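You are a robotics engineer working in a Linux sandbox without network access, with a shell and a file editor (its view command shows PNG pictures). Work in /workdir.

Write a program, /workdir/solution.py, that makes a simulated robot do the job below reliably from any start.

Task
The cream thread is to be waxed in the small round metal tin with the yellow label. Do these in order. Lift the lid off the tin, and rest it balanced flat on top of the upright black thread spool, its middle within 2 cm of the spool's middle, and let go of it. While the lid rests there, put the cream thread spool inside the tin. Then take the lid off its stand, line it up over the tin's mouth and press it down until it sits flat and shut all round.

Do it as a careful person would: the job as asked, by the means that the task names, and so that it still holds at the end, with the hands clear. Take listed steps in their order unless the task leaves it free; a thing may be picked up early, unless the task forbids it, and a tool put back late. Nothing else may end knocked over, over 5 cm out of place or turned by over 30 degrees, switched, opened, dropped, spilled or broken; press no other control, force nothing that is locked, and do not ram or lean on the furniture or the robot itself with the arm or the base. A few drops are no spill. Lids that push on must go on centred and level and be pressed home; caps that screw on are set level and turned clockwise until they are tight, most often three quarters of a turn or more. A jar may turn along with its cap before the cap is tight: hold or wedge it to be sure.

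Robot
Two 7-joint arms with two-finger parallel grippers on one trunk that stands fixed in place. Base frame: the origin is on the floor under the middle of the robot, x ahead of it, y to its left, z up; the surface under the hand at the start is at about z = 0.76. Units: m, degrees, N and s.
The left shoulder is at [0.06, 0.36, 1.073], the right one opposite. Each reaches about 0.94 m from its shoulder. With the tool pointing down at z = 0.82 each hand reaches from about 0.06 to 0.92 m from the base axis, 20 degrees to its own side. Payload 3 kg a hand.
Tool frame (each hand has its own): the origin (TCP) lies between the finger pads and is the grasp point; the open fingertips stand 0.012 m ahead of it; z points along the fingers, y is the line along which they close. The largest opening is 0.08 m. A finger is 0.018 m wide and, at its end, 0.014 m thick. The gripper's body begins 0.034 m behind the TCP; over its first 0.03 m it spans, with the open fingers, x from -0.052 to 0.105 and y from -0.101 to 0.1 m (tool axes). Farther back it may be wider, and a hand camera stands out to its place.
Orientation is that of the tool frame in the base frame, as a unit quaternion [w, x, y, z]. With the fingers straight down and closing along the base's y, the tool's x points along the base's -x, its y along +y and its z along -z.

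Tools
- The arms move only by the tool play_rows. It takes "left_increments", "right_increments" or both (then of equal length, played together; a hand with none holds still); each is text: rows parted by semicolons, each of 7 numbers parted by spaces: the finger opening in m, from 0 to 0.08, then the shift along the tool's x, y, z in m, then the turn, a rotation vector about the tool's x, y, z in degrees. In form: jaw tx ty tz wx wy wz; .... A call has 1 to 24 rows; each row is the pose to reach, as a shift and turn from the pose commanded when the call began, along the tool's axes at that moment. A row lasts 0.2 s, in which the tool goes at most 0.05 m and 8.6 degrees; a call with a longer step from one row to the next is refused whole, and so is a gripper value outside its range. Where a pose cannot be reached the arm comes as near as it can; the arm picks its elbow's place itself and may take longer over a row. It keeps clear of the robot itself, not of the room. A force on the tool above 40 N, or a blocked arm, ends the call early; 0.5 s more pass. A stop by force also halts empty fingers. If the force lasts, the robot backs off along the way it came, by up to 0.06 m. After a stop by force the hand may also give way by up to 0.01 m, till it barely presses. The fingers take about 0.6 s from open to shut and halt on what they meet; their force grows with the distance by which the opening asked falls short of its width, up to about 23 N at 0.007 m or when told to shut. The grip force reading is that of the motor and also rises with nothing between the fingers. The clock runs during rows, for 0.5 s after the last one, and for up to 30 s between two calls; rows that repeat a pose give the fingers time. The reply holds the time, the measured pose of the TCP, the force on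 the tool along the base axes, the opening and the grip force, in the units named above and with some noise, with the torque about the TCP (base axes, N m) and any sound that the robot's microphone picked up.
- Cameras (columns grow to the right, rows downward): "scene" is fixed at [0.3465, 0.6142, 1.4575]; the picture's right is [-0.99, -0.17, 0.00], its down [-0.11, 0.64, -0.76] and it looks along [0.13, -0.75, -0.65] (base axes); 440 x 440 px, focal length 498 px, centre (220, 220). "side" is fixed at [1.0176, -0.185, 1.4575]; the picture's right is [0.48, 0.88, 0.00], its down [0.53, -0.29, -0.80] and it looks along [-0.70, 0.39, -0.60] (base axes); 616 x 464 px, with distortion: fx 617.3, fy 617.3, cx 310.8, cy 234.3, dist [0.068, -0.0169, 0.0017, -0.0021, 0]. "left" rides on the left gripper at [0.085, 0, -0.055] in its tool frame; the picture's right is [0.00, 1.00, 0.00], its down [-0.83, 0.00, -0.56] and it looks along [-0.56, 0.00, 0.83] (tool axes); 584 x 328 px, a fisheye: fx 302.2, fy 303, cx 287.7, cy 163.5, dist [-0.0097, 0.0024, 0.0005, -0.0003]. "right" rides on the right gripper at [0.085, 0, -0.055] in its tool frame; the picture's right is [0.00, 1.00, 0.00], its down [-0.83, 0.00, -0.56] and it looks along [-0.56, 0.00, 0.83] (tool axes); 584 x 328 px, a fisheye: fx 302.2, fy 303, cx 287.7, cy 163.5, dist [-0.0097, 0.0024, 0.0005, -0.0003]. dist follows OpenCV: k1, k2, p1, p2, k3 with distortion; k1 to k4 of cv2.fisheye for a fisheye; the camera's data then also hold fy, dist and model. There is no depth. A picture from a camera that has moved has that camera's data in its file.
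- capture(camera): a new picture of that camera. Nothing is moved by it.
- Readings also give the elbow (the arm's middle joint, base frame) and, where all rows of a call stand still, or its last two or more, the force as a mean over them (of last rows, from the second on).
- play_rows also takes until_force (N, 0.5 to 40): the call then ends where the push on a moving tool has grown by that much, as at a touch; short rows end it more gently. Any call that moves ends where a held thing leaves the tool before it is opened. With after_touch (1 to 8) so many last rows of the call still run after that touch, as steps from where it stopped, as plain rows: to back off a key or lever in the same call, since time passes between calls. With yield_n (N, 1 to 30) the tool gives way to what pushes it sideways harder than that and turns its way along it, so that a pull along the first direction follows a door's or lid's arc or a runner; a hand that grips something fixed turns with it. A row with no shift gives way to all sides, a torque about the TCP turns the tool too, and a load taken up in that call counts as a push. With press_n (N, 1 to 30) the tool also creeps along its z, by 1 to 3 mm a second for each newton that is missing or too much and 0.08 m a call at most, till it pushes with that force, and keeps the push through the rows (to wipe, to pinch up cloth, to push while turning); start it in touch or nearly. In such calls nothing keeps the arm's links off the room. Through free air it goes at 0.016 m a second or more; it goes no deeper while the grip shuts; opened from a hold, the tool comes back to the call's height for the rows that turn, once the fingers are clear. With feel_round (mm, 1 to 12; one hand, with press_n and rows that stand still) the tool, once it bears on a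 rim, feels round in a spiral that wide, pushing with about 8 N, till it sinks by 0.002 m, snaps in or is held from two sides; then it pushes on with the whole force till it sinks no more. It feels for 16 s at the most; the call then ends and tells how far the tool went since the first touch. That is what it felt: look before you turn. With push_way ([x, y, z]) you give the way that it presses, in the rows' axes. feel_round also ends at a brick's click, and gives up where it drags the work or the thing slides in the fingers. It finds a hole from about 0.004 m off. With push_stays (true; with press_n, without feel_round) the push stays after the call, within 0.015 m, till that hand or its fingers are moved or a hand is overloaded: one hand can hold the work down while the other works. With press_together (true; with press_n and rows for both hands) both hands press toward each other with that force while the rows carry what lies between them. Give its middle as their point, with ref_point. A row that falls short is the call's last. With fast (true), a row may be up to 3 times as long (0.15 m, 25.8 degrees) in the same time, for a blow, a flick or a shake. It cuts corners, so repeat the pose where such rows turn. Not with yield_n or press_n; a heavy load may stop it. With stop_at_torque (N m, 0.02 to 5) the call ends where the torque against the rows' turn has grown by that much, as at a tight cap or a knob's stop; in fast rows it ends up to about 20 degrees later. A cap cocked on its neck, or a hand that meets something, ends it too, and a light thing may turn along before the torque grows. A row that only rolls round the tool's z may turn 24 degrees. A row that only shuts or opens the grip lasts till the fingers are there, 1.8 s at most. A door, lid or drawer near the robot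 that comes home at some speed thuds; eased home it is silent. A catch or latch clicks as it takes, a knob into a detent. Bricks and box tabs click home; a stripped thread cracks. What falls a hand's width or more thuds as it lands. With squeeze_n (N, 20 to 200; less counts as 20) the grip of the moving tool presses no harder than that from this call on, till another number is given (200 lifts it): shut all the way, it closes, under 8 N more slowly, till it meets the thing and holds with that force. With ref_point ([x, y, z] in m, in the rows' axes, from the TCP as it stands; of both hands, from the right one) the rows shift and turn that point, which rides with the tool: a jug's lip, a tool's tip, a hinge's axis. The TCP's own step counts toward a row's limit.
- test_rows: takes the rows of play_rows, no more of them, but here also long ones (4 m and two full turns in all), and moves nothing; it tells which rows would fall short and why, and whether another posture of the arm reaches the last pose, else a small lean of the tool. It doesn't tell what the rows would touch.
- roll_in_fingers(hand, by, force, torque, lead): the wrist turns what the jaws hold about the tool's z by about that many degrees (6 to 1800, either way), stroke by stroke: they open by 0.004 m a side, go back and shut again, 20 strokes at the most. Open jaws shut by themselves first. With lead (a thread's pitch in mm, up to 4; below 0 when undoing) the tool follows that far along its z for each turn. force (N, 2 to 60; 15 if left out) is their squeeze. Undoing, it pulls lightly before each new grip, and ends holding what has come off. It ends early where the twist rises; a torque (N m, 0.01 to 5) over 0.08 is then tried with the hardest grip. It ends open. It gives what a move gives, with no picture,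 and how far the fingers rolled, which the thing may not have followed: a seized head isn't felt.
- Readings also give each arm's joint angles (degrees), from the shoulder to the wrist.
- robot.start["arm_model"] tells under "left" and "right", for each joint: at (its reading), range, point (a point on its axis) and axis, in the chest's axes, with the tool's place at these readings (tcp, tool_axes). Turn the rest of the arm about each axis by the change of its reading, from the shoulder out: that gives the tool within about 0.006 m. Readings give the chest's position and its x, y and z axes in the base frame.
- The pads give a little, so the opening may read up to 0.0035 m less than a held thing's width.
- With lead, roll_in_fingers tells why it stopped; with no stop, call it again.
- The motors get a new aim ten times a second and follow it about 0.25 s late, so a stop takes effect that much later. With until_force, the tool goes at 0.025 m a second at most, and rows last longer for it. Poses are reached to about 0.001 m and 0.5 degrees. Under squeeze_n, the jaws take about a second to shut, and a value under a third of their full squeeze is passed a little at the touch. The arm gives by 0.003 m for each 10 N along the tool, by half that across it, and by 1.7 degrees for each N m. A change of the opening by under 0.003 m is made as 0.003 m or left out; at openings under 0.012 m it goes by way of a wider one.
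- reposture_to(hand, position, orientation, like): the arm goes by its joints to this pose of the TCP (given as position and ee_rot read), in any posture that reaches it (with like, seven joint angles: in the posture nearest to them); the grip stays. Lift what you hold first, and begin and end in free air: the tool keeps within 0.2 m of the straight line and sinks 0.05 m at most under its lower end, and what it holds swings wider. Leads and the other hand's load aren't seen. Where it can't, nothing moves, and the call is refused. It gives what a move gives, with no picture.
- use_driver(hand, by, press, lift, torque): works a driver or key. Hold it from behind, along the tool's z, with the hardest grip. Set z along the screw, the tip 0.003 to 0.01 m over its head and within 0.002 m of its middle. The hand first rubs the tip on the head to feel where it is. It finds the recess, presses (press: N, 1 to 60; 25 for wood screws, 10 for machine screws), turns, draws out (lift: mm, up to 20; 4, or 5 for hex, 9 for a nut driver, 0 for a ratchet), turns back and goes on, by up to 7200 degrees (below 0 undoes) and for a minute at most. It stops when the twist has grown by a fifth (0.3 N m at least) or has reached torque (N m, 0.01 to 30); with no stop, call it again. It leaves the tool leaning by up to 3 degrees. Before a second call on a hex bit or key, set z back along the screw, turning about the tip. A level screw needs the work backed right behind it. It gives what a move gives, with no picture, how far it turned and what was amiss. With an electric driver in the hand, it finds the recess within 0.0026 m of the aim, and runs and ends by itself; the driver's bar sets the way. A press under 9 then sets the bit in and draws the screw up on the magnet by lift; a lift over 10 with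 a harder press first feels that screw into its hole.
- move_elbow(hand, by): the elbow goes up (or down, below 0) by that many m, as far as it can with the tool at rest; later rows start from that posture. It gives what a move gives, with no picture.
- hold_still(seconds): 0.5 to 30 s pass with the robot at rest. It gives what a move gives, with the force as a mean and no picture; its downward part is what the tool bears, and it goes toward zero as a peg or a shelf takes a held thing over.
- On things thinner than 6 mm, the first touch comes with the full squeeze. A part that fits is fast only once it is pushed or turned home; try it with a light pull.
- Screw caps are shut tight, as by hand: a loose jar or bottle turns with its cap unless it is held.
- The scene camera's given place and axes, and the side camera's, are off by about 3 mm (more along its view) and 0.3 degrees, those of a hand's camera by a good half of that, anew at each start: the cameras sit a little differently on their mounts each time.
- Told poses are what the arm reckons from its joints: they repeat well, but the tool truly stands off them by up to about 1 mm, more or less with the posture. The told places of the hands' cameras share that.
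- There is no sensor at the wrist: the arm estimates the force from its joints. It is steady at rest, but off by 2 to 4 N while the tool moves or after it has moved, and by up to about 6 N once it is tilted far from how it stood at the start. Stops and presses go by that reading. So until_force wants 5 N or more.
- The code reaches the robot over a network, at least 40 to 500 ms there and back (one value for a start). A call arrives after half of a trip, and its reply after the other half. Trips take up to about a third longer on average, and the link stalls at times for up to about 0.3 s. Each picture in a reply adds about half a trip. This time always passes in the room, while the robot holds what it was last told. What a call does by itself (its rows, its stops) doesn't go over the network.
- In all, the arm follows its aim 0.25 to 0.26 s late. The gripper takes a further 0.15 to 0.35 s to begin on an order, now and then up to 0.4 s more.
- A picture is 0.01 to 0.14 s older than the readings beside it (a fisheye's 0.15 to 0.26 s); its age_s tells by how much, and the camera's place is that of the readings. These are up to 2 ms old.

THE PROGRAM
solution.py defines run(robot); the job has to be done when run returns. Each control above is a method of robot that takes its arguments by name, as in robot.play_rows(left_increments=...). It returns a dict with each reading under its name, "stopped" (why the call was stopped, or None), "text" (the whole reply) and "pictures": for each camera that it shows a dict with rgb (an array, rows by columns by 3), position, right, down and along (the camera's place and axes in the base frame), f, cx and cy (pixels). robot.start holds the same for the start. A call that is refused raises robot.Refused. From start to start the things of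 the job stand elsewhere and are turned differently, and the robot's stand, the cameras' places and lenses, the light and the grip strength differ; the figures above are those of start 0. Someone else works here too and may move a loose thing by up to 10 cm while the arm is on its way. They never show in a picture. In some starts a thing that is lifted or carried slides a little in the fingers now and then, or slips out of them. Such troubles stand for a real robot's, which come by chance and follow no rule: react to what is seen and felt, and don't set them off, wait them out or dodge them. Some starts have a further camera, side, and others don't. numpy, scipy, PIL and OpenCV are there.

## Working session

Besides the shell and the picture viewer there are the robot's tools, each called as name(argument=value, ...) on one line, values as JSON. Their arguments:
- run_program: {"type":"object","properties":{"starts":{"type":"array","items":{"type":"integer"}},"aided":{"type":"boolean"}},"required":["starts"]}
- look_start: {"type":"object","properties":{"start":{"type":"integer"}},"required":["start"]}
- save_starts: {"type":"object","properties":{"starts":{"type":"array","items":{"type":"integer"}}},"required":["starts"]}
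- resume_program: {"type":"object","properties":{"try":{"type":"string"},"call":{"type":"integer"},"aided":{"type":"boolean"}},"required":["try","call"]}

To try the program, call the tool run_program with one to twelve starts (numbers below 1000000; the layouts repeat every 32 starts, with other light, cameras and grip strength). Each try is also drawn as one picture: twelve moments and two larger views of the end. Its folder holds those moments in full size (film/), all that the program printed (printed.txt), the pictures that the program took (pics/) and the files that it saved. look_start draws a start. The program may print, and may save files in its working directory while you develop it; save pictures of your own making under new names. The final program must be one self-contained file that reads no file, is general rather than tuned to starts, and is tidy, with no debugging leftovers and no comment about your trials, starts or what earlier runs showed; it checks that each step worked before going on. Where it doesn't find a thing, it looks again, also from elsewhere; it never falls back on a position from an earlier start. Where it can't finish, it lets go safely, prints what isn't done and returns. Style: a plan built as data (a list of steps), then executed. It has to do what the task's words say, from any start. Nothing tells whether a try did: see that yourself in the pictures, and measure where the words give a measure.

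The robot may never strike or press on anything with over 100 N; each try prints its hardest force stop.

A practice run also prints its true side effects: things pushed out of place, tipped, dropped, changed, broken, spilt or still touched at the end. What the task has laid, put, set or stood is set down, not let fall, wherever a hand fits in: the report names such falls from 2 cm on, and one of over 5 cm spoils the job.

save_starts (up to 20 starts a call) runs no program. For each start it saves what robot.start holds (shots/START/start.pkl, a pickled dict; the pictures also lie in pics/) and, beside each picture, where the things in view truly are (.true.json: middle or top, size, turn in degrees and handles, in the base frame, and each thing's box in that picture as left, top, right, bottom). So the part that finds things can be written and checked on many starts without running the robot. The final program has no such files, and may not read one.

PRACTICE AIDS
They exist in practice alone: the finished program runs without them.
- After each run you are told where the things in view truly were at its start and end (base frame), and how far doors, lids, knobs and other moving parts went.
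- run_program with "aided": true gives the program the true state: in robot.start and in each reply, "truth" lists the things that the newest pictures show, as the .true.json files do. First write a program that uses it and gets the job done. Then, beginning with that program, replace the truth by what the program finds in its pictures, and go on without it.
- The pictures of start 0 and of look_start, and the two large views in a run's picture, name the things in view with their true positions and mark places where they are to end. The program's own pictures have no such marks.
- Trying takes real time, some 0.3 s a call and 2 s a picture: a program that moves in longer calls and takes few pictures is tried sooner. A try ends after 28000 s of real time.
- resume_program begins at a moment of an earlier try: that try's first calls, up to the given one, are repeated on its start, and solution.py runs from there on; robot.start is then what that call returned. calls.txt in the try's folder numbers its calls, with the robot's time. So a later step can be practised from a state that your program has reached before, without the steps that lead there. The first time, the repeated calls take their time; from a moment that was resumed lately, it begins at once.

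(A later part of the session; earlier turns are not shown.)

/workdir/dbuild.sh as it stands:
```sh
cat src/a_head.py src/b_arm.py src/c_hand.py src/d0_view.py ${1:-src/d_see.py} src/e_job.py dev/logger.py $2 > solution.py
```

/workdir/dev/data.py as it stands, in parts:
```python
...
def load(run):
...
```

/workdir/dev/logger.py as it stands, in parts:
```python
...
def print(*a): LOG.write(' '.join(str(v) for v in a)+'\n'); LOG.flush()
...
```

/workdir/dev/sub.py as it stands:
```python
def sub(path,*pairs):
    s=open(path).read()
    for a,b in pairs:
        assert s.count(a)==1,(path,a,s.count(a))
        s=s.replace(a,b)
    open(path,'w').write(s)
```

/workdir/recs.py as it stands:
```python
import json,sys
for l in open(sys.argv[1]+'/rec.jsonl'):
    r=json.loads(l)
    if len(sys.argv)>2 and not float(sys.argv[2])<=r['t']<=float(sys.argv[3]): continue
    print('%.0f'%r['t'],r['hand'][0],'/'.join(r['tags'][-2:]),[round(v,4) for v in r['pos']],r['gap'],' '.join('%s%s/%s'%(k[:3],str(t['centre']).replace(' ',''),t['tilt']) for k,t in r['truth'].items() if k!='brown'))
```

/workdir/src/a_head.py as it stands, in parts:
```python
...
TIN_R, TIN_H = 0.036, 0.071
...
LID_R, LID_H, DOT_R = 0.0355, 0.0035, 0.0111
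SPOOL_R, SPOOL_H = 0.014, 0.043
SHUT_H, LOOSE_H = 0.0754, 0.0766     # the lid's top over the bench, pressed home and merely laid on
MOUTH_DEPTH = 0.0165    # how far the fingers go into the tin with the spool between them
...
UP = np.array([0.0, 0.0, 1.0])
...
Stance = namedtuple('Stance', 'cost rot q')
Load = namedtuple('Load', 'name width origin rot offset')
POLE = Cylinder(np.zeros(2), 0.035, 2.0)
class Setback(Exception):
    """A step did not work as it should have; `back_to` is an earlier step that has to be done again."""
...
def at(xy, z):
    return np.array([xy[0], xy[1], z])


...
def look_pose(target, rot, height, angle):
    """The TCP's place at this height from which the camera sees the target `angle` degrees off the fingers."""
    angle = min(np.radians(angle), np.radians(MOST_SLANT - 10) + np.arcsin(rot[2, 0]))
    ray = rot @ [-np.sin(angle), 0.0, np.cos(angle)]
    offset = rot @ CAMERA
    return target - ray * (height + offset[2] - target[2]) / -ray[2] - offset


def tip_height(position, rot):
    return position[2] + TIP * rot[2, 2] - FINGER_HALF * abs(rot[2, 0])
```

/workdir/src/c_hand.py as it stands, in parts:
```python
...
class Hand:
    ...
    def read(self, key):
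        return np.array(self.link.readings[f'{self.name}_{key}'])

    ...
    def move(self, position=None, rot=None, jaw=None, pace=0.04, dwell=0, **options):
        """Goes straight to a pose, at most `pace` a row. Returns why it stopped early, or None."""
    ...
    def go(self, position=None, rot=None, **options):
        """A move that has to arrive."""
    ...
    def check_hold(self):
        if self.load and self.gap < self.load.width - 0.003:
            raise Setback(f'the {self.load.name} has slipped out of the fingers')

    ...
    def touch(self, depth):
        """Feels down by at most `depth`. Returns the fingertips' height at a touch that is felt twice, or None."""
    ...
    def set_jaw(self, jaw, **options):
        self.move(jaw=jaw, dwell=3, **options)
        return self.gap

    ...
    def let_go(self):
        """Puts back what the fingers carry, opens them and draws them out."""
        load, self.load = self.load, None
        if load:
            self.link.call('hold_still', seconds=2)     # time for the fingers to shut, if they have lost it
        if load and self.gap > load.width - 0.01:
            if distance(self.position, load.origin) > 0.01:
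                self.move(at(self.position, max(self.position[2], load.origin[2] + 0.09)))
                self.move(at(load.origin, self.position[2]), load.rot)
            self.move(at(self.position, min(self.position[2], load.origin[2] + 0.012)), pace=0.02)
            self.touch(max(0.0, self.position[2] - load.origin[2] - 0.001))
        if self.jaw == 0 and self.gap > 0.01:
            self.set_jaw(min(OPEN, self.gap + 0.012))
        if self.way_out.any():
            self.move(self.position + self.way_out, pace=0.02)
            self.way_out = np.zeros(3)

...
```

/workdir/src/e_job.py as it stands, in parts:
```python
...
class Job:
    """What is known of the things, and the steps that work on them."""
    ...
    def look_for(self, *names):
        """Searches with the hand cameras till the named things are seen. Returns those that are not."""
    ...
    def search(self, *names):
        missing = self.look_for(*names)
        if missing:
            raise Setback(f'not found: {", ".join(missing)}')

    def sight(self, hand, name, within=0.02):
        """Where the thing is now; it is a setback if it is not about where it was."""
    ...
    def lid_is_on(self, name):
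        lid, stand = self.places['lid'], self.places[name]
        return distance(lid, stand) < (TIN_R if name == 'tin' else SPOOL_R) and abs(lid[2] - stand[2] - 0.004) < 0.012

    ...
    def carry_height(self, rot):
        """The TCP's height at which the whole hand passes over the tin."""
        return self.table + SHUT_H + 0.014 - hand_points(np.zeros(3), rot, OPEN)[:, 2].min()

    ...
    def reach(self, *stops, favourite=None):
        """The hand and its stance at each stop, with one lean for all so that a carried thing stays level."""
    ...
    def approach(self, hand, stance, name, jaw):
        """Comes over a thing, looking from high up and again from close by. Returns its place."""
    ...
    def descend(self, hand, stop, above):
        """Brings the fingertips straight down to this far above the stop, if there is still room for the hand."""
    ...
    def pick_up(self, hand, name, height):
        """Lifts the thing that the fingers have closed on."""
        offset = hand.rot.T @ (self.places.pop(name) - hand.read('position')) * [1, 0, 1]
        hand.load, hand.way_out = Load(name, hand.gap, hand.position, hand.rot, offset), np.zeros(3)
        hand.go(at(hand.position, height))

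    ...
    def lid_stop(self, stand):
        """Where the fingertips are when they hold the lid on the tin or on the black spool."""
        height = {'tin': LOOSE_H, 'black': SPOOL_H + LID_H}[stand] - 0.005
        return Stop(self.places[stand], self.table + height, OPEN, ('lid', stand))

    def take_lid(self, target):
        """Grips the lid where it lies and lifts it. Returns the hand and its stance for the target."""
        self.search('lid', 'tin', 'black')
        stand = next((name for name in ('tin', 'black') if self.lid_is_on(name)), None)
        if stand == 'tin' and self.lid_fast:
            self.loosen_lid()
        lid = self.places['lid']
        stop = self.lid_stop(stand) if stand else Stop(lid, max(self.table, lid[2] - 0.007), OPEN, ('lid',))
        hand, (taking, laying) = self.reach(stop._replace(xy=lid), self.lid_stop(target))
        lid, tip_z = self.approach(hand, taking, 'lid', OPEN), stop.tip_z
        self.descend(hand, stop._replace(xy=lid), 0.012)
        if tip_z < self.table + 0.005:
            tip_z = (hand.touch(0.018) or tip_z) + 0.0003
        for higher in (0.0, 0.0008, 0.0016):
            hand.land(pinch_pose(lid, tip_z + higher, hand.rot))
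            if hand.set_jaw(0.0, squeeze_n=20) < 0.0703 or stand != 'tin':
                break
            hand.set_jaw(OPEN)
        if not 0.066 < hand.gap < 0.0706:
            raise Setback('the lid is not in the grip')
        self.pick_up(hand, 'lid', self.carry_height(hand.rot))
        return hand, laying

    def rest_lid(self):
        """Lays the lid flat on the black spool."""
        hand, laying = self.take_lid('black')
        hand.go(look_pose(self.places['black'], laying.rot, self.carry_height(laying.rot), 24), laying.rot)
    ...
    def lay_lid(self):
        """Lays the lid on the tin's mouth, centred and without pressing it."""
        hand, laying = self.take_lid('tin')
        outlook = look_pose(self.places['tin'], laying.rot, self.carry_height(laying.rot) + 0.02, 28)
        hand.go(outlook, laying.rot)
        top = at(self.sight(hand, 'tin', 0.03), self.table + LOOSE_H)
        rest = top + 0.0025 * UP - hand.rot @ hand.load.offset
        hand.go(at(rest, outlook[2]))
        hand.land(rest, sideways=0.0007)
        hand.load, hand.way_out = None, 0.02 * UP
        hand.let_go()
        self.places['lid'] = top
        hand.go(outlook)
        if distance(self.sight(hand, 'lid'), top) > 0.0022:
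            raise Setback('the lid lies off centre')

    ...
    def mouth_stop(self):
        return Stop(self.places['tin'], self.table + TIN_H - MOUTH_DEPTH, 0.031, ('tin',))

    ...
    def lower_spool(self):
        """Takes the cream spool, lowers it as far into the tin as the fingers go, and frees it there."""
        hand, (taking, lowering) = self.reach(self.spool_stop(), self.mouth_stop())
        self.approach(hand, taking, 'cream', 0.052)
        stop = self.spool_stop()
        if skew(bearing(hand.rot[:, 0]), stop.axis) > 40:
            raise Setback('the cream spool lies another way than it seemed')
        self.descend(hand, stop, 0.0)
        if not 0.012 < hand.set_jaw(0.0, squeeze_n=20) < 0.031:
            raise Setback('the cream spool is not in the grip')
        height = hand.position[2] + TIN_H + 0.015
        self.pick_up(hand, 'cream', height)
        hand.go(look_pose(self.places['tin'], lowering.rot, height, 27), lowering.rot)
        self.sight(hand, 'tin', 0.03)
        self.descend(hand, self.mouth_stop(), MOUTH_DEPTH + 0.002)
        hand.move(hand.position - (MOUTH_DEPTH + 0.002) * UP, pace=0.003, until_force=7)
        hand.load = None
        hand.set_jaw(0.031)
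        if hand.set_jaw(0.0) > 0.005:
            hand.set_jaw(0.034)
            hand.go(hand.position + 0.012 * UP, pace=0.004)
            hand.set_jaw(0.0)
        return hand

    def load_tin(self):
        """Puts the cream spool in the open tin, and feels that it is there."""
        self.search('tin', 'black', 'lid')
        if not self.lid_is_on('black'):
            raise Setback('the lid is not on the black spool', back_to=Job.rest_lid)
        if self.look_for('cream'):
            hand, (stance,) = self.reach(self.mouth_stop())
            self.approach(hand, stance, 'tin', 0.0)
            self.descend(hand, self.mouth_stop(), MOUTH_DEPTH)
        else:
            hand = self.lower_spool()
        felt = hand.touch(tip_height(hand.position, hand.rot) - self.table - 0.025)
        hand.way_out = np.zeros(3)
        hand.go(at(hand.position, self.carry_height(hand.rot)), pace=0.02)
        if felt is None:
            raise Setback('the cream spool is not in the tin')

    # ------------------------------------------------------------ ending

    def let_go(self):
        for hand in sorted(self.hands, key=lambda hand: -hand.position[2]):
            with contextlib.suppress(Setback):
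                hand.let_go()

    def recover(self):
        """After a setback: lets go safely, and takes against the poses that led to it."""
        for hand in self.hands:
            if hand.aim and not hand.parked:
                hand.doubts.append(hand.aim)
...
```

```bash
cd /workdir && cat runs/033_start43/log.txt | cut -c1-170 | head -90; grep -n "take_lid\|pick_up\|let_go\|rest_lid" runs/033_start43/trace.txt | cut -c1-190 | head -40
```

```text
FAULT 11 ('drop', 'cream', 'lower_spool', 0.1, -50)
    look_for (('lid', 'tin', 'black', 'cream'), [])
    look_for (('lid', 'tin'), [])
    reach ('left', [((0, 0), 5)], 't=16')
    sight l lid [ 0.3683 -0.0501  0.8354] err [1.3 0.9]
    sight l lid [ 0.3691 -0.0501  0.8354] err [2.1 0.9]
    touch 0.8353
done: find and gauge the tin
    look_for (('lid', 'tin'), [])
    reach ('left', [((0, 0), 5)], 't=32')
    sight l lid [ 0.3683 -0.0503  0.8353] err [1.3 0.7]
    calibrate [-0.0009 -0.0007  0.0025 -0.0003  0.0002  0.0007]
    sight l lid [ 0.3685 -0.0508  0.8353] err [1.5 0.2]
    hold_plan ('left', 0)
    sight l lid [ 0.3666 -0.051   0.8353] err [-0.4  0. ]
    sight l lid [ 0.3659 -0.0508  0.8353] err [-1.1  0.2]
    sight l lid [ 0.3655 -0.0508  0.8353] err [-1.5  0.2]
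    set_jaw ((0.0,), 0.0718, [])
    touch 0.8358
    set_jaw ((0.08,), 0.0801, [])
    set_jaw ((0.0,), 0.0689, [])
    set_jaw ((0.08,), 0.0798, ['pop'])
    set_jaw ((0.08,), 0.0801, ['pop'])
done: pull the lid loose
    look_for (('lid', 'tin', 'black'), [])
    reach ('left', [((0, 0), 5), ((0, 0), 19)], 't=114')
    sight l lid [ 0.3678 -0.0516  0.8365] err [1.8 0.4]
    sight l lid [ 0.3681 -0.0514  0.8365] err [2.1 0.6]
    set_jaw ((0.0,), 0.0689, ['pop'])
    held: grip [ 0.7913 -0.      6.518 ] seen [0.7158 0.1523 6.2115] true (array([ 2.4, -0.2,  5.9]), 1)
rest the lid on the black spool: the black has moved
    STOP stopped in row 6 (left hand): the held thing left the tool; the commanded pose is now the 
    touch None
    look_for (('lid', 'tin', 'black'), [])
    reach ('right', [((0, 0), 14), ((-30, 0), 16)], 't=154')
    sight r lid [ 0.3687 -0.0463  0.7634] err [-3.3 -1.3]
    calibrate [ 0.001   0.0014  0.0015 -0.001   0.0001 -0.0021]
    sight r lid [ 0.3706 -0.0455  0.7634] err [-1.4 -0.5]
    touch 0.7601
    set_jaw ((0.0,), 0.0686, ['pop'])
    held: grip [ 0.2455 -0.      8.5187] seen [-0.9607 -0.1028  9.3626] true (array([-1.2,  0.2,  7.7]), 0)
    sight r black [0.4226 0.2212 0.8029] err [-1.4  0.2]
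    touch 0.8057
    set_jaw ((0.08,), 0.0798, ['pop'])
    sight r lid [0.4195 0.2231 0.8064] err [-1.5  0.1]
done: rest the lid on the black spool
    look_for (('tin', 'black', 'lid'), [])
    look_for (('cream',), [])
    reach ('left', [((0, 0), 6), ((-15, 0), 15)], 't=212')
    sight l cream [ 0.3747 -0.1812  0.8029] err [ 1.7 -0.2]
    sight l cream [ 0.3748 -0.1807  0.8029] err [1.8 0.3]
    set_jaw ((0.0,), 0.027, ['pop'])
    STOP stopped in row 3 (left hand): the held thing left the tool; the commanded pose is now the 
put the cream spool in the tin: the cream has slipped out of the fingers
    look_for (('tin', 'black', 'lid'), [])
    look_for (('cream',), [])
    reach ('left', [((-90, 0), 10), ((-15, 0), 18)], 't=246')
    sight l cream [ 0.3736 -0.1411  0.7879] err [ 1.6 -0.1]
    sight l cream [ 0.3738 -0.142   0.7879] err [ 1.8 -1. ]
    set_jaw ((0.0,), 0.0161, ['pop'])
DROPPED
put the cream spool in the tin: the cream has slipped out of the fingers
    look_for (('tin', 'black', 'lid'), [])
    look_for (('cream',), [])
    reach ('left', [((45, 0), 13), ((-15, 0), 17)], 't=288')
    sight l cream [ 0.3518 -0.1701  0.7879] err [ 1.8 -0.1]
    sight l cream [ 0.3522 -0.1694  0.7879] err [2.2 0.6]
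    set_jaw ((0.0,), 0.0161, ['pop'])
    sight l tin [0.4709 0.1716 0.8309] err [0.9 0.6]
    set_jaw ((0.031,), 0.0307, ['pop'])
    set_jaw ((0.0,), 0.0, ['pop'])
    touch 0.786
done: put the cream spool in the tin
    look_for (('lid', 'tin', 'black'), [])
    reach ('right', [((-15, 0), 8), ((0, 0), 6)], 't=329')
    sight r lid [0.42   0.2228 0.8064] err [-1.  -0.2]
    sight r lid [0.4198 0.2233 0.8064] err [-1.2  0.3]
    set_jaw ((0.0,), 0.0697, ['pop'])
    held: grip [ 0.4216 -0.      6.818 ] seen [-0.7746  0.0908  7.8044] true (array([-1.3, -0.6,  6.8]), 0)
    sight r tin [0.4682 0.1713 0.8309] err [-1.8  0.3]
    set_jaw ((0.08,), 0.0796, ['pop'])
    sight r lid [0.469  0.1714 0.8365] err [-1.   0.4]
done: lay the lid on the tin
    look_for (('lid', 'tin'), [])
    reach ('left', [((0, 0), 14)], 't=364')
    sight l lid [0.4711 0.1713 0.8365] err [1.1 0.3]
    sight l lid [0.4713 0.1714 0.8365] err [1.3 0.4]
    touch 0.8351
    touch 0.835
    touch 0.8351
10:32.5 l let_go/gauge_tin [ 0.3688 -0.0505  0.8923] miss [-0.7  0.7 -0.4] 0.0 q [ 49.  11.   4. 135.  -1.  35.  54.] F [-1. -0. -0.] gap 0.0000 
42:101.8 r let_go/loosen_lid [ 0.4401 -0.0508  0.9329] miss [-0.3 -0.6 -0.1] 0.2 q [  -9.   29.   44.  111.    4.   82. -144.] F [-1.  0.  0.] gap 0.0798 
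44:107.8 l set_jaw/let_go [ 0.3605 -0.0508  0.8209] miss [ 0.  -0.4  0.2] 0.2 q [  64.   25.    4.  136. -102.   59.  -21.] F [-1.  0. -3.] gap 0.0801 
45:109.0 l let_go/loosen_lid [ 0.3105 -0.0508  0.8209] miss [ 0.4 -0.7 -0.1] 0.2 q [ 67.  24.   7. 139. -97.  62. -20.] F [-0.  1. -3.] gap 0.0801 
55:131.0 l set_jaw/take_lid [ 0.3682 -0.0514  0.8432] miss [ 0.7  0.3 -0.2] 0.4 q [ 50.  17.   3. 135.  -1.  28.  54.] F [-1.  1. -1.] gap 0.0689 
56:131.9 l bad/pick_up [ 0.3682 -0.0514  0.8613] miss [0.1 0.4 0.6] 0.4 q [ 50.  15.   3. 135.  -1.  30.  54.] F [-2. -0. -5.] gap 0.0689 
57:133.8 l bad/rest_lid [0.4723 0.1629 0.8613] miss [0.6 0.5 0.9] 0.3 q [ 31.   8.  -6. 146.   2.  26.  24.] F [-0. -1.  0.] gap 0.0689 
58:139.1 l let_go/let_go [0.4723 0.1629 0.9332] miss [ 0.9  0.  -0.9] 0.3 q [ 31.  -2.  -6. 145.   0.  38.  25.] F [-0.  1. -1.] gap 0.0689 
59:141.1 l let_go/let_go [ 0.3682 -0.0514  0.9332] miss [-0.4 -0.3 -0.3] 0.0 q [ 44.   6.   9. 134.  -1.  40.  54.] F [-0. -1.  0.] gap 0.0611 STOP
60:142.6 l let_go/let_go [ 0.3678 -0.0517  0.8552] miss [ 0.5  0.  -0.4] 0.3 q [ 44.  16.   8. 134.  -4.  30.  57.] F [0. 0. 1.] gap 0.0060 
61:144.4 l touch/let_go [ 0.3678 -0.0517  0.8442] miss [ 0.7  0.2 -0.3] 0.3 q [ 45.  17.   8. 134.  -5.  28.  57.] F [ 0. -0.  2.] gap 0.0000 
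74:187.5 r touch/take_lid [ 0.3706 -0.0455  0.7659] miss [-0.5  1.2  6.3] 0.0 q [-76. -36. 131. 140.  64.  30.   1.] F [-1. -1.  0.] gap 0.0798 STOP
75:188.6 r touch/take_lid [ 0.3706 -0.0455  0.7659] miss [-0.6  1.   6.3] 0.0 q [-76. -36. 131. 140.  65.  30.   1.] F [-1. -1.  0.] gap 0.0798 STOP
78:192.4 r set_jaw/take_lid [ 0.3705 -0.0455  0.7725] miss [ 0.4  0.2 -0.6] 0.0 q [-76. -36. 131. 141.  65.  30.   0.] F [-0.  0. -0.] gap 0.0686 
79:193.7 r bad/pick_up [ 0.3705 -0.0455  0.8616] miss [-0.3  0.  -0.4] 0.0 q [-56. -25. 107. 146.  45.  35.  14.] F [-2.  0. -0.] gap 0.0686 
80:195.7 r bad/rest_lid [0.4504 0.2016 0.8613] miss [-0.1 -0.2  0.2] 0.5 q [-81. -56. 124.  92.  51.  61.  58.] F [-1. -2. -0.] gap 0.0686 
81:198.4 r bad/rest_lid [0.4218 0.2218 0.8613] miss [-1.   0.   0.6] 0.5 q [-78. -56. 124.  92.  52.  61.  61.] F [-1. -0.  2.] gap 0.0686 
82:200.7 r bad/rest_lid [0.4218 0.2218 0.8237] miss [ 0.3 -0.4  1.9] 0.5 q [-80. -59. 127.  91.  54.  58.  60.] F [ 1. -1.  4.] gap 0.0689 
83:202.3 r touch/rest_lid [0.4218 0.2218 0.8097] miss [-0.4  0.2 10.7] 0.0 q [-80. -60. 127.  91.  55.  58.  59.] F [-1.  0.  1.] gap 0.0689 STOP
84:203.8 r touch/rest_lid [0.4218 0.2218 0.8097] miss [-0.6  0.4  9.2] 0.0 q [-80. -60. 127.  91.  55.  58.  59.] F [-1.  0.  1.] gap 0.0689 STOP
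85:205.2 r touch/rest_lid [0.4218 0.2218 0.8097] miss [-0.5 -0.1  8. ] 0.0 q [-80. -60. 127.  91.  55.  58.  59.] F [-1.  0.  0.] gap 0.0689 STOP
86:206.5 r touch/rest_lid [0.4218 0.2218 0.8097] miss [-0.2  0.8  7.7] 0.0 q [-80. -60. 127.  91.  55.  58.  59.] F [-1.  0.  0.] gap 0.0689 STOP
87:207.4 r bad/rest_lid [0.4216 0.2226 0.8184] miss [-0.2 -1.   0.2] 0.0 q [-80. -60. 127.  91.  55.  58.  59.] F [-1.  1.  0.] gap 0.0689 
88:209.3 r set_jaw/let_go [0.4216 0.2226 0.8184] miss [-0.2 -1.   0.2] 0.0 q [-80. -60. 127.  91.  55.  58.  59.] F [-1.  1.  0.] gap 0.0798 
89:210.3 r let_go/rest_lid [0.4216 0.2226 0.8484] miss [-0.1 -1.2  0. ] 0.0 q [-78. -58. 125.  92.  53.  60.  60.] F [-1.  1.  1.] gap 0.0798 
90:211.2 r bad/rest_lid [0.4078 0.2292 0.8816] miss [-0.2 -1.4 -0.6] 0.0 q [-76. -55. 122.  93.  52.  62.  62.] F [ 0. -1. -0.] gap 0.0798 
97:235.6 l bad/pick_up [ 0.3748 -0.1807  0.8919] miss [0.2 0.8 0.5] 0.0 q [ 55.  26.   5. 111.  -3.  43.  61.] F [ 1. -1. -2.] gap 0.0117 STOP
106:265.4 l bad/pick_up [ 0.3738 -0.142   0.8669] miss [0.3 0.6 0. ] 0.2 q [ 57.  24.   1. 118.  -1.  37. -32.] F [1. 1. 0.] gap 0.0161 
120:309.3 l bad/pick_up [ 0.3522 -0.1694  0.8669] miss [-0.5  0.3  0.2] 0.3 q [ 92.  30. -32. 114.  24.  42.  91.] F [ 0.  0. -1.] gap 0.0161 
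139:351.1 r set_jaw/take_lid [0.4195 0.2228 0.8131] miss [0.7 0.4 0.1] 0.2 q [59. 43. -1. 94.  1. 43. 72.] F [-2. -0. -0.] gap 0.0697 
140:352.1 r bad/pick_up [0.4195 0.2228 0.8613] miss [ 0.5 -0.4  0.3] 0.1 q [59. 38. -1. 95.  1. 47. 73.] F [-1.  0.  0.] gap 0.0697 
147:361.4 r set_jaw/let_go [0.4668 0.1709 0.8467] miss [0.3 0.1 0.4] 0.4 q [52. 37.  1. 99. -1. 44. 53.] F [-1. -1. -0.] gap 0.0796 
148:362.3 r let_go/lay_lid [0.4668 0.1709 0.8667] miss [ 0.3 -0.1 -0.3] 0.4 q [ 51.  35.   1. 100.  -1.  45.  53.] F [-0. -0. -2.] gap 0.0796 
169:398.5 l let_go/let_go [0.4613 0.1542 0.8951] miss [-0.4  0.4 -0.1] 0.0 q [ 23.   2.   4. 147.   0.  31.  27.] F [ 1. -0. -3.] gap 0.0000 
```

```bash
cd /workdir && for d in runs/03[0-3]_*; do echo -n "$d "; grep "held:" $d/log.txt | sed 's/.*true (array(\[\(.*\)\]), \(.*\))/[\1 t\2]/' | tr -d '\n ' ; echo; done
```

```text
runs/030_start0 [-0.,0.6,6.5t0][0.2,-0.1,5.1t0]
runs/030_start1 
runs/030_start10 [-1.6,0.3,6.6t0][4.9,0.3,5.3t1]
runs/030_start12 [-0.6,0.1,7.1t0][-0.6,-0.,4.9t0][-0.5,-0.3,9.2t0][-0.8,-0.,7.6t0][-0.8,0.4,6.7t0]
runs/030_start13 [6.2,0.1,8.4t0][0.5,0.2,3.5t0]
runs/030_start15 [4.6,0.4,7.4t0][4.6,-0.1,7.7t0][4.9,0.3,7.4t0][4.9,-0.1,6.t0]
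runs/030_start19 [2.9,0.1,8.4t1]
runs/030_start2 [-0.,0.6,8.2t0][1.1,0.8,5.t1]
runs/030_start4 [0.1,0.2,7.3t0][-0.2,0.5,4.1t0]
runs/030_start5 [-0.1,0.5,7.1t0][-0.8,0.8,5.t0]
runs/030_start6 [0.2,0.3,6.5t0][0.2,-0.3,4.1t0][1.,-0.5,7.4t0]
runs/030_start8 [-2.4,-0.1,7.t0][-1.,-0.7,5.9t0]
runs/031_start1 [0.7,-0.,7.t0][-0.7,0.2,7.t0]
runs/031_start10 [-0.8,0.,10.8t0][0.1,-0.1,10.5t0][-1.3,0.1,8.t0]
runs/031_start11 [0.,0.3,9.1t0][0.9,0.4,7.3t0]
runs/031_start12 [-1.,-0.6,6.6t0][-0.1,0.1,7.4t0]
runs/031_start14 [0.1,0.3,7.9t0][-1.5,0.2,7.5t0]
runs/031_start16 [-0.9,0.4,6.1t0][-0.1,-0.3,6.4t0]
runs/031_start18 [-0.5,0.7,7.7t0][0.8,-0.4,6.3t0]
runs/031_start19 [4.7,0.2,8.7t0]
runs/031_start7 [-0.8,-0.5,7.4t0][-1.6,-0.5,6.7t0][-0.6,-0.7,6.8t0]
runs/031_start9 [0.,0.,9.t0][0.9,0.4,6.5t0]
runs/032_start19 [5.8,0.6,9.2t0][4.9,-0.3,8.1t0]
runs/032_start34 
runs/032_start39 [1.3,0.4,7.1t0][0.5,1.1,6.9t0]
runs/032_start41 [-0.3,-0.5,7.5t0]
runs/032_start43 [1.1,-0.6,6.5t0]
runs/032_start45 [5.2,0.2,7.8t1][6.8,0.2,7.9t0]
runs/032_start46 [1.,-0.2,7.3t0]
runs/032_start47 [3.3,0.1,9.1t0][4.2,0.4,9.1t0]
runs/032_start48 [4.2,-1.,8.4t0][4.9,-1.,8.6t0][5.2,-0.2,7.3t0]
runs/032_start50 
runs/033_start34 [-0.4,-0.4,9.5t0][-0.6,0.4,6.9t0]
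runs/033_start36 [0.5,0.5,7.1t0]
runs/033_start39 [0.3,0.7,7.1t0][-0.,0.9,7.1t0]
runs/033_start41 [-0.9,-1.1,7.2t0][-0.8,-0.6,6.8t0]
runs/033_start43 [2.4,-0.2,5.9t1][-1.2,0.2,7.7t0][-1.3,-0.6,6.8t0]
runs/033_start46 [0.7,-0.3,7.1t1][0.9,0.5,9.4t0]
runs/033_start50 [-1.6,-0.6,8.9t0][-0.9,-0.6,6.6t0]
```

```bash
cd /workdir && for r in 031_start9 031_start11 031_start10 033_start34 033_start50 031_start16 031_start14; do echo "== $r"; grep -n "touch" runs/$r/log.txt | head -2 | tr '\n' ' '; echo; grep "take_lid\|pick_up" runs/$r/trace.txt | sed 's/q \[.*\] F/F/' | cut -c1-150 | awk '/pick_up/{print; exit} {print}' | tail -6; done
```

```text
== 031_start9
8:    touch 0.8356 22:    touch 0.8354 
195.8 r descend/take_lid [0.4242 0.004  0.8968] miss [ 0.1 -0.5 -0.5] 0.1 F [ 0.  1. -1.] gap 0.0801 
198.5 r descend/take_lid [0.4242 0.004  0.8558] miss [ 0.5 -0.5 -0.1] 0.2 F [-1.  0.  0.] gap 0.0801 
199.6 r land/take_lid [0.4242 0.004  0.8478] miss [ 0.5 -0.4  0.4] 0.3 F [0. 1. 0.] gap 0.0801 
200.7 r land/take_lid [0.4242 0.004  0.8438] miss [ 0.5 -0.8  0.2] 0.2 F [0. 1. 1.] gap 0.0801 
203.0 r set_jaw/take_lid [0.4242 0.004  0.8438] miss [ 0.5 -1.  -0. ] 0.2 F [0. 1. 1.] gap 0.0693 
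204.1 r pick_up/take_lid [0.4242 0.004  0.8616] miss [ 0.4 -1.1 -0.4] 0.1 F [ 0.  1. -1.] gap 0.0693 
== 031_start11
8:    touch 0.8353 22:    touch 0.8353 
132.3 l land/take_lid [ 0.3627 -0.0517  0.8475] miss [0.  0.5 0.1] 0.4 F [ 1. -0. -1.] gap 0.0801 
133.3 l land/take_lid [ 0.3627 -0.0517  0.8435] miss [ 0.1  0.6 -0.5] 0.4 F [ 1.  0. -1.] gap 0.0801 
134.2 l land/take_lid [ 0.3626 -0.052   0.8478] miss [ 0.3  0.7 -0.3] 0.4 F [-0. -1. -1.] gap 0.0801 
135.1 l land/take_lid [ 0.3626 -0.052   0.8438] miss [ 0.2 -0.4 -0.3] 0.4 F [-0. -0. -1.] gap 0.0801 
137.3 l set_jaw/take_lid [ 0.3626 -0.052   0.8438] miss [-0.   0.2 -0.2] 0.4 F [ 0. -2. -2.] gap 0.0687 
138.2 l pick_up/take_lid [ 0.3626 -0.052   0.8613] miss [-0.1  0.2 -0.2] 0.4 F [-1. -2. -3.] gap 0.0687 
== 031_start10
8:    touch 0.8355 22:    touch 0.8349 
176.9 r descend/take_lid [ 0.3089 -0.0563  0.8967] miss [0.1 0.8 0.1] 0.2 F [-1.  0. -0.] gap 0.0800 
179.6 r descend/take_lid [ 0.3089 -0.0563  0.8557] miss [0.4 0.7 0.1] 0.3 F [-0.  0.  2.] gap 0.0800 
180.8 r land/take_lid [ 0.3089 -0.0563  0.8477] miss [ 0.5  0.2 -0.1] 0.3 F [1. 0. 3.] gap 0.0800 
181.9 r land/take_lid [ 0.3089 -0.0563  0.8437] miss [0.2 0.6 0.1] 0.3 F [-0.  1.  1.] gap 0.0800 
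184.5 r set_jaw/take_lid [ 0.3089 -0.0563  0.8437] miss [0.1 0.5 0.2] 0.3 F [-1.  1.  1.] gap 0.0688 
185.7 r pick_up/take_lid [ 0.3089 -0.0563  0.8615] miss [0.3 0.4 0.7] 0.2 F [-1.  1. -1.] gap 0.0641 
== 033_start34
7:    touch 0.8354 19:    touch 0.8354 
137.4 l set_jaw/take_lid [ 0.2764 -0.112   0.8436] miss [ 0.5 -0.4  0. ] 0.4 F [ 1. -2.  2.] gap 0.0698 
138.2 l bad/pick_up [ 0.2764 -0.112   0.8614] miss [ 0.4 -0.2 -0.5] 0.4 F [ 1. -1.  2.] gap 0.0698 
== 033_start50
7:    touch 0.8356 19:    touch 0.8353 
124.2 l set_jaw/take_lid [ 0.4213 -0.0714  0.8435] miss [ 0.3 -0.2  0.2] 0.4 F [ 1.  0. -0.] gap 0.0686 
125.0 l bad/pick_up [ 0.4213 -0.0714  0.8616] miss [0.2 0.3 0.2] 0.5 F [-0. -1. -2.] gap 0.0686 
== 031_start16
8:    touch 0.8353 22:    touch 0.8358 
142.4 r descend/take_lid [ 0.5513 -0.1738  0.8965] miss [ 0.1 -0.   0.2] 0.3 F [-1. -0.  1.] gap 0.0800 
145.1 r descend/take_lid [ 0.5513 -0.1738  0.8555] miss [-0.1 -0.2  0.1] 0.2 F [0. 1. 1.] gap 0.0800 
146.2 r land/take_lid [ 0.5513 -0.1738  0.8475] miss [0.1 0.1 0.3] 0.2 F [ 1. -0.  1.] gap 0.0800 
147.3 r land/take_lid [ 0.5513 -0.1738  0.8435] miss [-0.  -0.2  0.1] 0.2 F [1. 0. 1.] gap 0.0800 
149.5 r set_jaw/take_lid [ 0.5513 -0.1738  0.8435] miss [-0.2 -0.3  0. ] 0.2 F [1. 0. 1.] gap 0.0697 
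150.6 r pick_up/take_lid [ 0.5513 -0.1738  0.8613] miss [-0.5 -0.3  0.2] 0.3 F [ 0. -1. -0.] gap 0.0697 
== 031_start14
8:    touch 0.8355 22:    touch 0.8356 
129.6 r descend/take_lid [ 0.4372 -0.0737  0.8967] miss [ 1.  -0.3  0.4] 0.3 F [-3.  1. -1.] gap 0.0795 
132.0 r descend/take_lid [ 0.4372 -0.0737  0.8557] miss [ 0.5 -0.5  0.4] 0.3 F [-2. -1.  1.] gap 0.0795 
132.8 r land/take_lid [ 0.4372 -0.0737  0.8477] miss [ 0.7 -0.5  1. ] 0.3 F [-2. -2.  1.] gap 0.0795 
133.6 r land/take_lid [ 0.4372 -0.0737  0.8437] miss [ 0.4 -0.3  0.2] 0.2 F [-1. -0. -0.] gap 0.0795 
135.6 r set_jaw/take_lid [ 0.4372 -0.0737  0.8437] miss [ 0.4 -0.2  0. ] 0.2 F [-1. -0.  0.] gap 0.0696 
136.4 r pick_up/take_lid [ 0.4372 -0.0737  0.8615] miss [ 0.7 -0.2  0.5] 0.3 F [-2.  0. -0.] gap 0.0696 
```

```bash
cd /workdir && python recs.py runs/033_start43 100 160 | cut -c1-260 | head -8; python - <<'E'
import json
for l in open('/workdir/runs/033_start43/rec.jsonl'):
    r=json.loads(l)
    if 110<r['t']<150: print(r['t'],r['pos'],{k:(v['centre'],v['tilt'],v['foot_top_z']) for k,v in r['truth'].items() if k in('lid','tin')})
E
sed -n 46,57p runs/033_start43/trace.txt | cut -c1-190; grep -n "" runs/033_start43/calls.txt | sed -n 75,100p | cut -c1-200
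```

```text
119 l take_lid/rest_lid [0.382, -0.0504, 0.9501] 0.0801 tin[0.367,-0.052,0.795]/0 lid[0.366,-0.052,0.835]/0 bla[0.436,0.161,0.781]/0 cre[0.373,-0.181,0.781]/0
122 l take_lid/rest_lid [0.3636, -0.0516, 0.8969] 0.0801 tin[0.367,-0.052,0.795]/0 lid[0.366,-0.052,0.835]/0 bla[0.436,0.161,0.781]/0 cre[0.373,-0.181,0.781]/0
135 l g/rest_lid [0.4724, 0.1632, 0.8619] 0.0689 tin[0.469,0.172,0.795]/0 lid[0.47,0.163,0.854]/1 cre[0.373,-0.181,0.781]/0 bla[0.424,0.221,0.781]/0
149 l take_lid/rest_lid [0.3676, -0.0518, 0.9994] 0.0 tin[0.469,0.172,0.795]/0 lid[0.372,-0.045,0.762]/0 bla[0.424,0.221,0.781]/0 cre[0.373,-0.181,0.781]/0
154 l take_lid/rest_lid [0.2481, -0.0517, 1.0001] 0.0 tin[0.469,0.172,0.795]/0 lid[0.372,-0.045,0.762]/0 bla[0.424,0.221,0.781]/0 cre[0.373,-0.181,0.781]/0
119.2 [0.382, -0.0504, 0.9501] {'tin': ([0.367, -0.052, 0.795], 0, [0.76, 0.831]), 'lid': ([0.366, -0.052, 0.835], 0, [0.833, 0.836])}
121.8 [0.3636, -0.0516, 0.8969] {'tin': ([0.367, -0.052, 0.795], 0, [0.76, 0.831]), 'lid': ([0.366, -0.052, 0.835], 0, [0.833, 0.836])}
134.9 [0.4724, 0.1632, 0.8619] {'tin': ([0.469, 0.172, 0.795], 0, [0.76, 0.831]), 'lid': ([0.47, 0.163, 0.854], 1, [0.851, 0.856])}
148.8 [0.3676, -0.0518, 0.9994] {'tin': ([0.469, 0.172, 0.795], 0, [0.76, 0.831]), 'lid': ([0.372, -0.045, 0.762], 0, [0.76, 0.763])}
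110.5 l bad/rise [ 0.3105 -0.0508  0.95  ] miss [ 0.   0.6 -0.5] 0.3 q [ 65.   2.   9. 145. -87.  59. -37.] F [-1.  1. -4.] gap 0.0801 
118.1 l bad/travel [ 0.3819 -0.0508  0.95  ] miss [0.1 0.5 0.1] 0.2 q [ 50.   5.   2. 132.  -0.  43.  52.] F [ 1.  1. -2.] gap 0.0801 
120.7 l bad/approach [ 0.363  -0.0516  0.8965] miss [ 0.5 -0.   0.3] 0.2 q [ 51.  10.   2. 135.  -1.  35.  54.] F [-1.  0. -1.] gap 0.0801 
123.0 l bad/descend [ 0.3681 -0.0514  0.8965] miss [0.1 0.1 0.3] 0.1 q [ 51.  10.   2. 135.  -1.  35.  54.] F [-1.  1. -1.] gap 0.0801 
125.5 l bad/descend [ 0.3681 -0.0514  0.8555] miss [0.1 0.3 0.3] 0.1 q [ 51.  16.   2. 135.  -2.  30.  54.] F [-1.  1. -0.] gap 0.0801 
126.3 l bad/land [ 0.3681 -0.0514  0.8475] miss [ 0.1  0.1 -0.3] 0.2 q [ 51.  17.   2. 135.  -2.  29.  54.] F [0. 0. 0.] gap 0.0801 
127.2 l bad/land [ 0.3681 -0.0514  0.8435] miss [-0.1  0.   0.5] 0.2 q [ 51.  17.   2. 135.  -2.  28.  54.] F [-1.  0. -0.] gap 0.0801 
128.1 l bad/land [ 0.3682 -0.0514  0.8472] miss [ 0.   0.1 -0.4] 0.2 q [ 51.  17.   2. 135.  -2.  29.  54.] F [-1. -0. -1.] gap 0.0801 
128.9 l bad/land [ 0.3682 -0.0514  0.8432] miss [-0.3  0.1  0.2] 0.2 q [ 51.  17.   2. 135.  -2.  28.  54.] F [-1.  0. -2.] gap 0.0801 
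131.0 l set_jaw/take_lid [ 0.3682 -0.0514  0.8432] miss [ 0.7  0.3 -0.2] 0.4 q [ 50.  17.   3. 135.  -1.  28.  54.] F [-1.  1. -1.] gap 0.0689 
131.9 l bad/pick_up [ 0.3682 -0.0514  0.8613] miss [0.1 0.4 0.6] 0.4 q [ 50.  15.   3. 135.  -1.  30.  54.] F [-2. -0. -5.] gap 0.0689 
133.8 l bad/rest_lid [0.4723 0.1629 0.8613] miss [0.6 0.5 0.9] 0.3 q [ 31.   8.  -6. 146.   2.  26.  24.] F [-0. -1.  0.] gap 0.0689 
75:75 94.7 s play_rows
76:76 96.8 s play_rows
77:77 97.6 s play_rows
78:78 99.3 s play_rows
79:79 100.1 s play_rows
80:80 101.8 s play_rows
81:81 102.6 s play_rows
82:82 106.1 s reposture_to
83:83 107.8 s play_rows
84:84 109.0 s play_rows
85:85 110.5 s play_rows
86:86 114.0 s reposture_to
87:87 117.2 s reposture_to
88:88 118.1 s play_rows
89:89 119.2 s hold_still
90:90 119.4 s capture
91:91 120.7 s play_rows
92:92 121.8 s hold_still
93:93 122.0 s capture
94:94 123.0 s play_rows
95:95 125.5 s play_rows
96:96 126.3 s play_rows
97:97 127.2 s play_rows
98:98 128.1 s play_rows
99:99 128.9 s play_rows
100:100 131.0 s play_rows
```

```bash
cd /workdir
python - <<'E'
exec(open('dev/sub.py').read())
sub('src/a_head.py',("'name width origin rot offset'","'name width origin height rot offset'"))
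sub('src/c_hand.py',("max(self.position[2], load.origin[2] + 0.09)","max(self.position[2], load.height)"))
sub('src/e_job.py',
("Load(name, hand.gap, hand.position, hand.rot, offset)","Load(name, hand.gap, hand.position, height, hand.rot, offset)"),
("""        height = {'tin': LOOSE_H, 'black': SPOOL_H + LID_H}[stand] - 0.005
""","""        height = {'tin': LOOSE_H - 0.0045, 'black': SPOOL_H + LID_H - 0.0055}[stand]
"""),
("""        self.pick_up(hand, 'lid', self.carry_height(hand.rot))
        return hand, laying
""","""        self.pick_up(hand, 'lid', self.carry_height(hand.rot))
        if stand == 'tin':
            hand.go(self.tin_outlook(hand.rot))
            self.sight(hand, 'tin')     # it must not have come up with the lid
        return hand, laying
"""),
("""    def take_lid(self, target):
""","""    def tin_outlook(self, rot):
        \"\"\"The TCP's place from which the camera sees the tin's mouth past the carried lid.\"\"\"
        return look_pose(self.places['tin'], rot, self.carry_height(rot) + 0.02, 28)

    def take_lid(self, target):
"""),
("outlook = look_pose(self.places['tin'], laying.rot, self.carry_height(laying.rot) + 0.02, 28)","outlook = self.tin_outlook(laying.rot)"),
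("""        hand.move(hand.position - (MOUTH_DEPTH + 0.002) * UP, pace=0.003, until_force=7)
        hand.load = None
        hand.set_jaw(0.031)
        if hand.set_jaw(0.0) > 0.005:
            hand.set_jaw(0.034)
            hand.go(hand.position + 0.012 * UP, pace=0.004)
            hand.set_jaw(0.0)
        return hand

    def load_tin(self):
        \"\"\"Puts the cream spool in the open tin, and feels that it is there.\"\"\"
        self.search('tin', 'black', 'lid')
        if not self.lid_is_on('black'):
            raise Setback('the lid is not on the black spool', back_to=Job.rest_lid)
        if self.look_for('cream'):
            hand, (stance,) = self.reach(self.mouth_stop())
            self.approach(hand, stance, 'tin', 0.0)
            self.descend(hand, self.mouth_stop(), MOUTH_DEPTH)
        else:
            hand = self.lower_spool()
        felt = hand.touch(tip_height(hand.position, hand.rot) - self.table - 0.025)
        hand.way_out = np.zeros(3)
        hand.go(at(hand.position, self.carry_height(hand.rot)), pace=0.02)
        if felt is None:
            raise Setback('the cream spool is not in the tin')
""","""        hand.move(hand.position - (MOUTH_DEPTH + 0.002) * UP, pace=0.003, until_force=7)
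        hand.check_hold()
        if tip_height(hand.position, hand.rot) > self.table + TIN_H - 0.003:
            raise Setback('the cream spool does not go into the tin')
        hand.load = None
        hand.set_jaw(0.031)
        if hand.set_jaw(0.0) > 0.005:
            hand.set_jaw(0.034)
            hand.go(hand.position + 0.012 * UP, pace=0.004)
            if hand.set_jaw(0.0) > 0.005:
                raise Setback('the cream spool has stayed between the fingers')
        self.leave_tin(hand)

    def feel_for_spool(self):
        \"\"\"Feels whether the cream spool, which is nowhere to be seen, lies under the wax already.\"\"\"
        hand, (stance,) = self.reach(self.mouth_stop())
        self.approach(hand, stance, 'tin', 0.0)
        self.descend(hand, self.mouth_stop(), MOUTH_DEPTH)
        felt = hand.touch(TIN_H - 0.021)
        self.leave_tin(hand)
        if felt is None:
            raise Setback('the cream spool is neither on the bench nor in the tin')

    def leave_tin(self, hand):
        hand.way_out = np.zeros(3)
        hand.go(at(hand.position, self.carry_height(hand.rot)), pace=0.02)

    def load_tin(self):
        \"\"\"Puts the cream spool in the open tin while the lid rests on the black spool.\"\"\"
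        self.search('tin', 'black', 'lid')
        if not self.lid_is_on('black'):
            raise Setback('the lid is not on the black spool', back_to=Job.rest_lid)
        if self.look_for('cream'):
            self.feel_for_spool()
        else:
            self.lower_spool()
"""))
E
grep -n "touch 0.80\|touch 0.78\|touch 0.79" runs/03[1-3]*/log.txt | awk '{print $NF}' | sort | uniq -c | sort -k2 | tr '\n' ' '; grep -h "lower_spool" runs/03[1-3]*/trace.txt | grep -v "/lower_spool" | cut -c1-140 | head -30
```

```text
      1 0.786       1 0.7876       1 0.7918       1 0.7921       1 0.8011       1 0.8014       2 0.8015       3 0.8016       1 0.8017       4 0.8019       3 0.802       2 0.8023       1 0.8026       1 0.803       1 0.8035       1 0.8037       1 0.8038       1 0.804       1 0.8049       1 0.8057       1 0.8068       2 0.807       3 0.8071       3 0.8072       5 0.8073       2 0.8074       1 0.8076       1 0.8078 189.0 l lower_spool/load_tin [ 0.4056 -0.2123  0.8921] miss [ 0.  -0.6 -0.1] 0.2 q [53. 33.  7. 99. -5. 48. 62.] F [ 0.  1. -2.] gap 0.0270 
196.3 l lower_spool/load_tin [ 0.3792 -0.2127  0.8266] miss [-0.3  0.1  0.4] 0.3 q [ 55.  38.   7. 102.  -6.  40.  65.] F [ 0. -0.  0.] gap 
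598.0 l lower_spool/load_tin [ 0.3341 -0.0502  0.8921] miss [0.4 0.1 0.5] 0.5 q [ 38.   8.  18. 139.  -4.  33.  59.] F [2. 1. 1.] gap 0.0270
606.1 l lower_spool/load_tin [ 0.3087 -0.0522  0.8266] miss [-0.2 -1.   0.8] 0.5 q [ 41.  17.  16. 141. -11.  23.  67.] F [-1.  1.  1.] gap 
175.2 l lower_spool/load_tin [ 0.3886 -0.0517  0.8919] miss [-0.2  0.1  0.2] 0.4 q [ 54.  12.  -3. 132.   1.  35.  50.] F [ 1. -1. -1.] gap 
182.1 l lower_spool/load_tin [ 0.3669 -0.0523  0.8264] miss [ 0.3  0.3 -0.6] 0.5 q [ 58.  20.  -4. 134.   3.  26.  51.] F [-0. -0. -1.] gap 
188.3 r lower_spool/load_tin [0.3171 0.0073 0.892 ] miss [ 0.3  0.3 -0.6] 0.4 q [ 43.   2.  12. 147.  -1.  31.  56.] F [ 2. -1. -1.] gap 0.0
194.8 r lower_spool/load_tin [0.2915 0.0064 0.8265] miss [ 0.4  0.8 -0.2] 0.3 q [ 45.  11.  12. 150.  -7.  20.  63.] F [-1. -0.  1.] gap 0.0
174.1 l lower_spool/load_tin [ 0.4645 -0.0741  0.8921] miss [-0.3  0.3 -0.7] 0.3 q [ 44.  22.   3. 118.  -2.  41.  48.] F [0. 1. 0.] gap 0.0
180.4 l lower_spool/load_tin [ 0.439  -0.0732  0.8266] miss [-0.2  0.3 -0.2] 0.3 q [ 45.  27.   3. 122.  -3.  32.  51.] F [1. 1. 2.] gap 0.0
190.8 r lower_spool/load_tin [ 0.5772 -0.1738  0.8919] miss [-0.8  1.1  0.5] 0.4 q [ 20.  16.  -0. 127.   0.  37.  20.] F [ 1. -1. -1.] gap 
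198.3 r lower_spool/load_tin [ 0.5512 -0.1735  0.8264] miss [-0.2  0.6  0.7] 0.4 q [ 20.  21.   0. 132.  -0.  27.  21.] F [-1.  1.  1.] gap 
150.3 l lower_spool/load_tin [ 0.4459 -0.0712  0.8922] miss [ 0.2  0.8 -1. ] 0.4 q [ 44.  20.   4. 121.  -3.  39.  50.] F [2. 1. 0.] gap 0.0
156.4 l lower_spool/load_tin [ 0.4208 -0.0719  0.8267] miss [ 0.5  1.1 -1.2] 0.2 q [ 46.  25.   4. 124.  -4.  30.  53.] F [1. 0. 2.] gap 0.0
254.3 l lower_spool/load_tin [ 0.4632 -0.0755  0.8921] miss [-0.3 -0.   0.4] 0.2 q [ 47.  21.   0. 118.   0.  40.  47.] F [2. 1. 0.] gap 0.0
261.5 l lower_spool/load_tin [ 0.4378 -0.0745  0.8266] miss [-0.1 -0.5 -0.7] 0.2 q [ 48.  27.   1. 122.  -0.  31.  49.] F [1. 3. 0.] gap 0.0
249.8 l lower_spool/load_tin [0.4545 0.0013 0.8922] miss [ 1.4  0.9 -0.4] 0.6 q [ 39.  13.   3. 131.  -1.  35.  42.] F [-1.  0. -0.] gap 0.0
257.6 l lower_spool/load_tin [0.4288 0.0014 0.8267] miss [ 1.  -0.1 -0.8] 0.6 q [ 41.  20.   3. 134.  -2.  25.  46.] F [-0. -0. -1.] gap 0.0
199.1 r lower_spool/load_tin [ 0.7387 -0.0797  0.8703] miss [-0.1 -0.7  0.4] 0.3 q [ 31.  39.  -9. 100. -14.  18.  38.] F [0. 2. 1.] gap 0.0
204.7 r lower_spool/load_tin [ 0.7057 -0.0798  0.8298] miss [1.4 0.1 0.5] 0.4 q [ 34.  40. -12. 107. -16.  12.  42.] F [ 1.  0. -0.] gap 0.0
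317.8 l lower_spool/load_tin [ 0.4368 -0.0717  0.8294] miss [0.  0.8 0.9] 0.3 q [   7.   50.   55.  105.  -59.   78. -196.] F [1. 1. 1.] gap
199.5 l lower_spool/load_tin [ 0.3283 -0.0951  0.8937] miss [-0.1  1.3 -0.6] 0.5 q [ 83.  12. -22. 136. -17.  27.  76.] F [ 1. -0.  1.] gap 
208.0 l lower_spool/load_tin [ 0.3184 -0.0948  0.8282] miss [ 0.2  0.5 -0.2] 0.5 q [ 85.  21. -23. 136. -14.  18.  77.] F [0. 1. 0.] gap 0.0
183.5 l lower_spool/load_tin [ 0.4381 -0.0722  0.8266] miss [ 0.1 -0.2 -0.3] 0.4 q [ 45.  27.   4. 122.  -3.  31.  50.] F [ 1.  0. -0.] gap 
256.2 r lower_spool/load_tin [ 0.6756 -0.1767  0.8947] miss [-0.5  0.9 -0.6] 0.4 q [ 44.  28. -28. 128. -10.  -5.  32.] F [2. 1. 0.] gap 0.0
263.5 r lower_spool/load_tin [ 0.6573 -0.1778  0.8292] miss [ 0.6 -0.   1.5] 0.6 q [ 44.  36. -27. 129.  -8. -13.  34.] F [ 1. -1.  5.] gap 
207.1 l lower_spool/load_tin [ 0.5527 -0.1733  0.8943] miss [ 0.3 -0.8  0.5] 0.1 q [ 50.  35.  -3. 105.   1.  16.   2.] F [ 1.  1. -3.] gap 
220.1 l lower_spool/load_tin [ 0.5514 -0.1733  0.8288] miss [ 0.1 -0.5  0.3] 0.1 q [ 50.  42.  -2. 103.   1.  10.   2.] F [-0.  1. -0.] gap 
247.0 l lower_spool/load_tin [ 0.2765 -0.1125  0.8265] miss [ 0.5 -0.3 -0.6] 0.3 q [ 54.  21.  10. 133.  -8.  26.  26.] F [ 2. -1.  1.] gap 
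199.2 l lower_spool/load_tin [0.4396 0.0072 0.8268] miss [-1.  -1.1 -0.3] 0.5 q [ 37.  20.   6. 134.  -4.  26.  47.] F [1. 1. 1.] gap 0.0269
```

```bash
cd /workdir && python - <<'E'
exec(open('dev/sub.py').read())
sub('src/e_job.py',
("""        hand.load = None
        hand.set_jaw(0.031)
""","""        hand.set_jaw(0.031)
"""),
("""                raise Setback('the cream spool has stayed between the fingers')
        self.leave_tin(hand)
""","""                raise Setback('the cream spool has stayed between the fingers')
        hand.load = None
        self.leave_tin(hand)
"""))
E
sh dbuild.sh && python -c "import ast;ast.parse(open('solution.py').read())"
```

```text
(no output)
```

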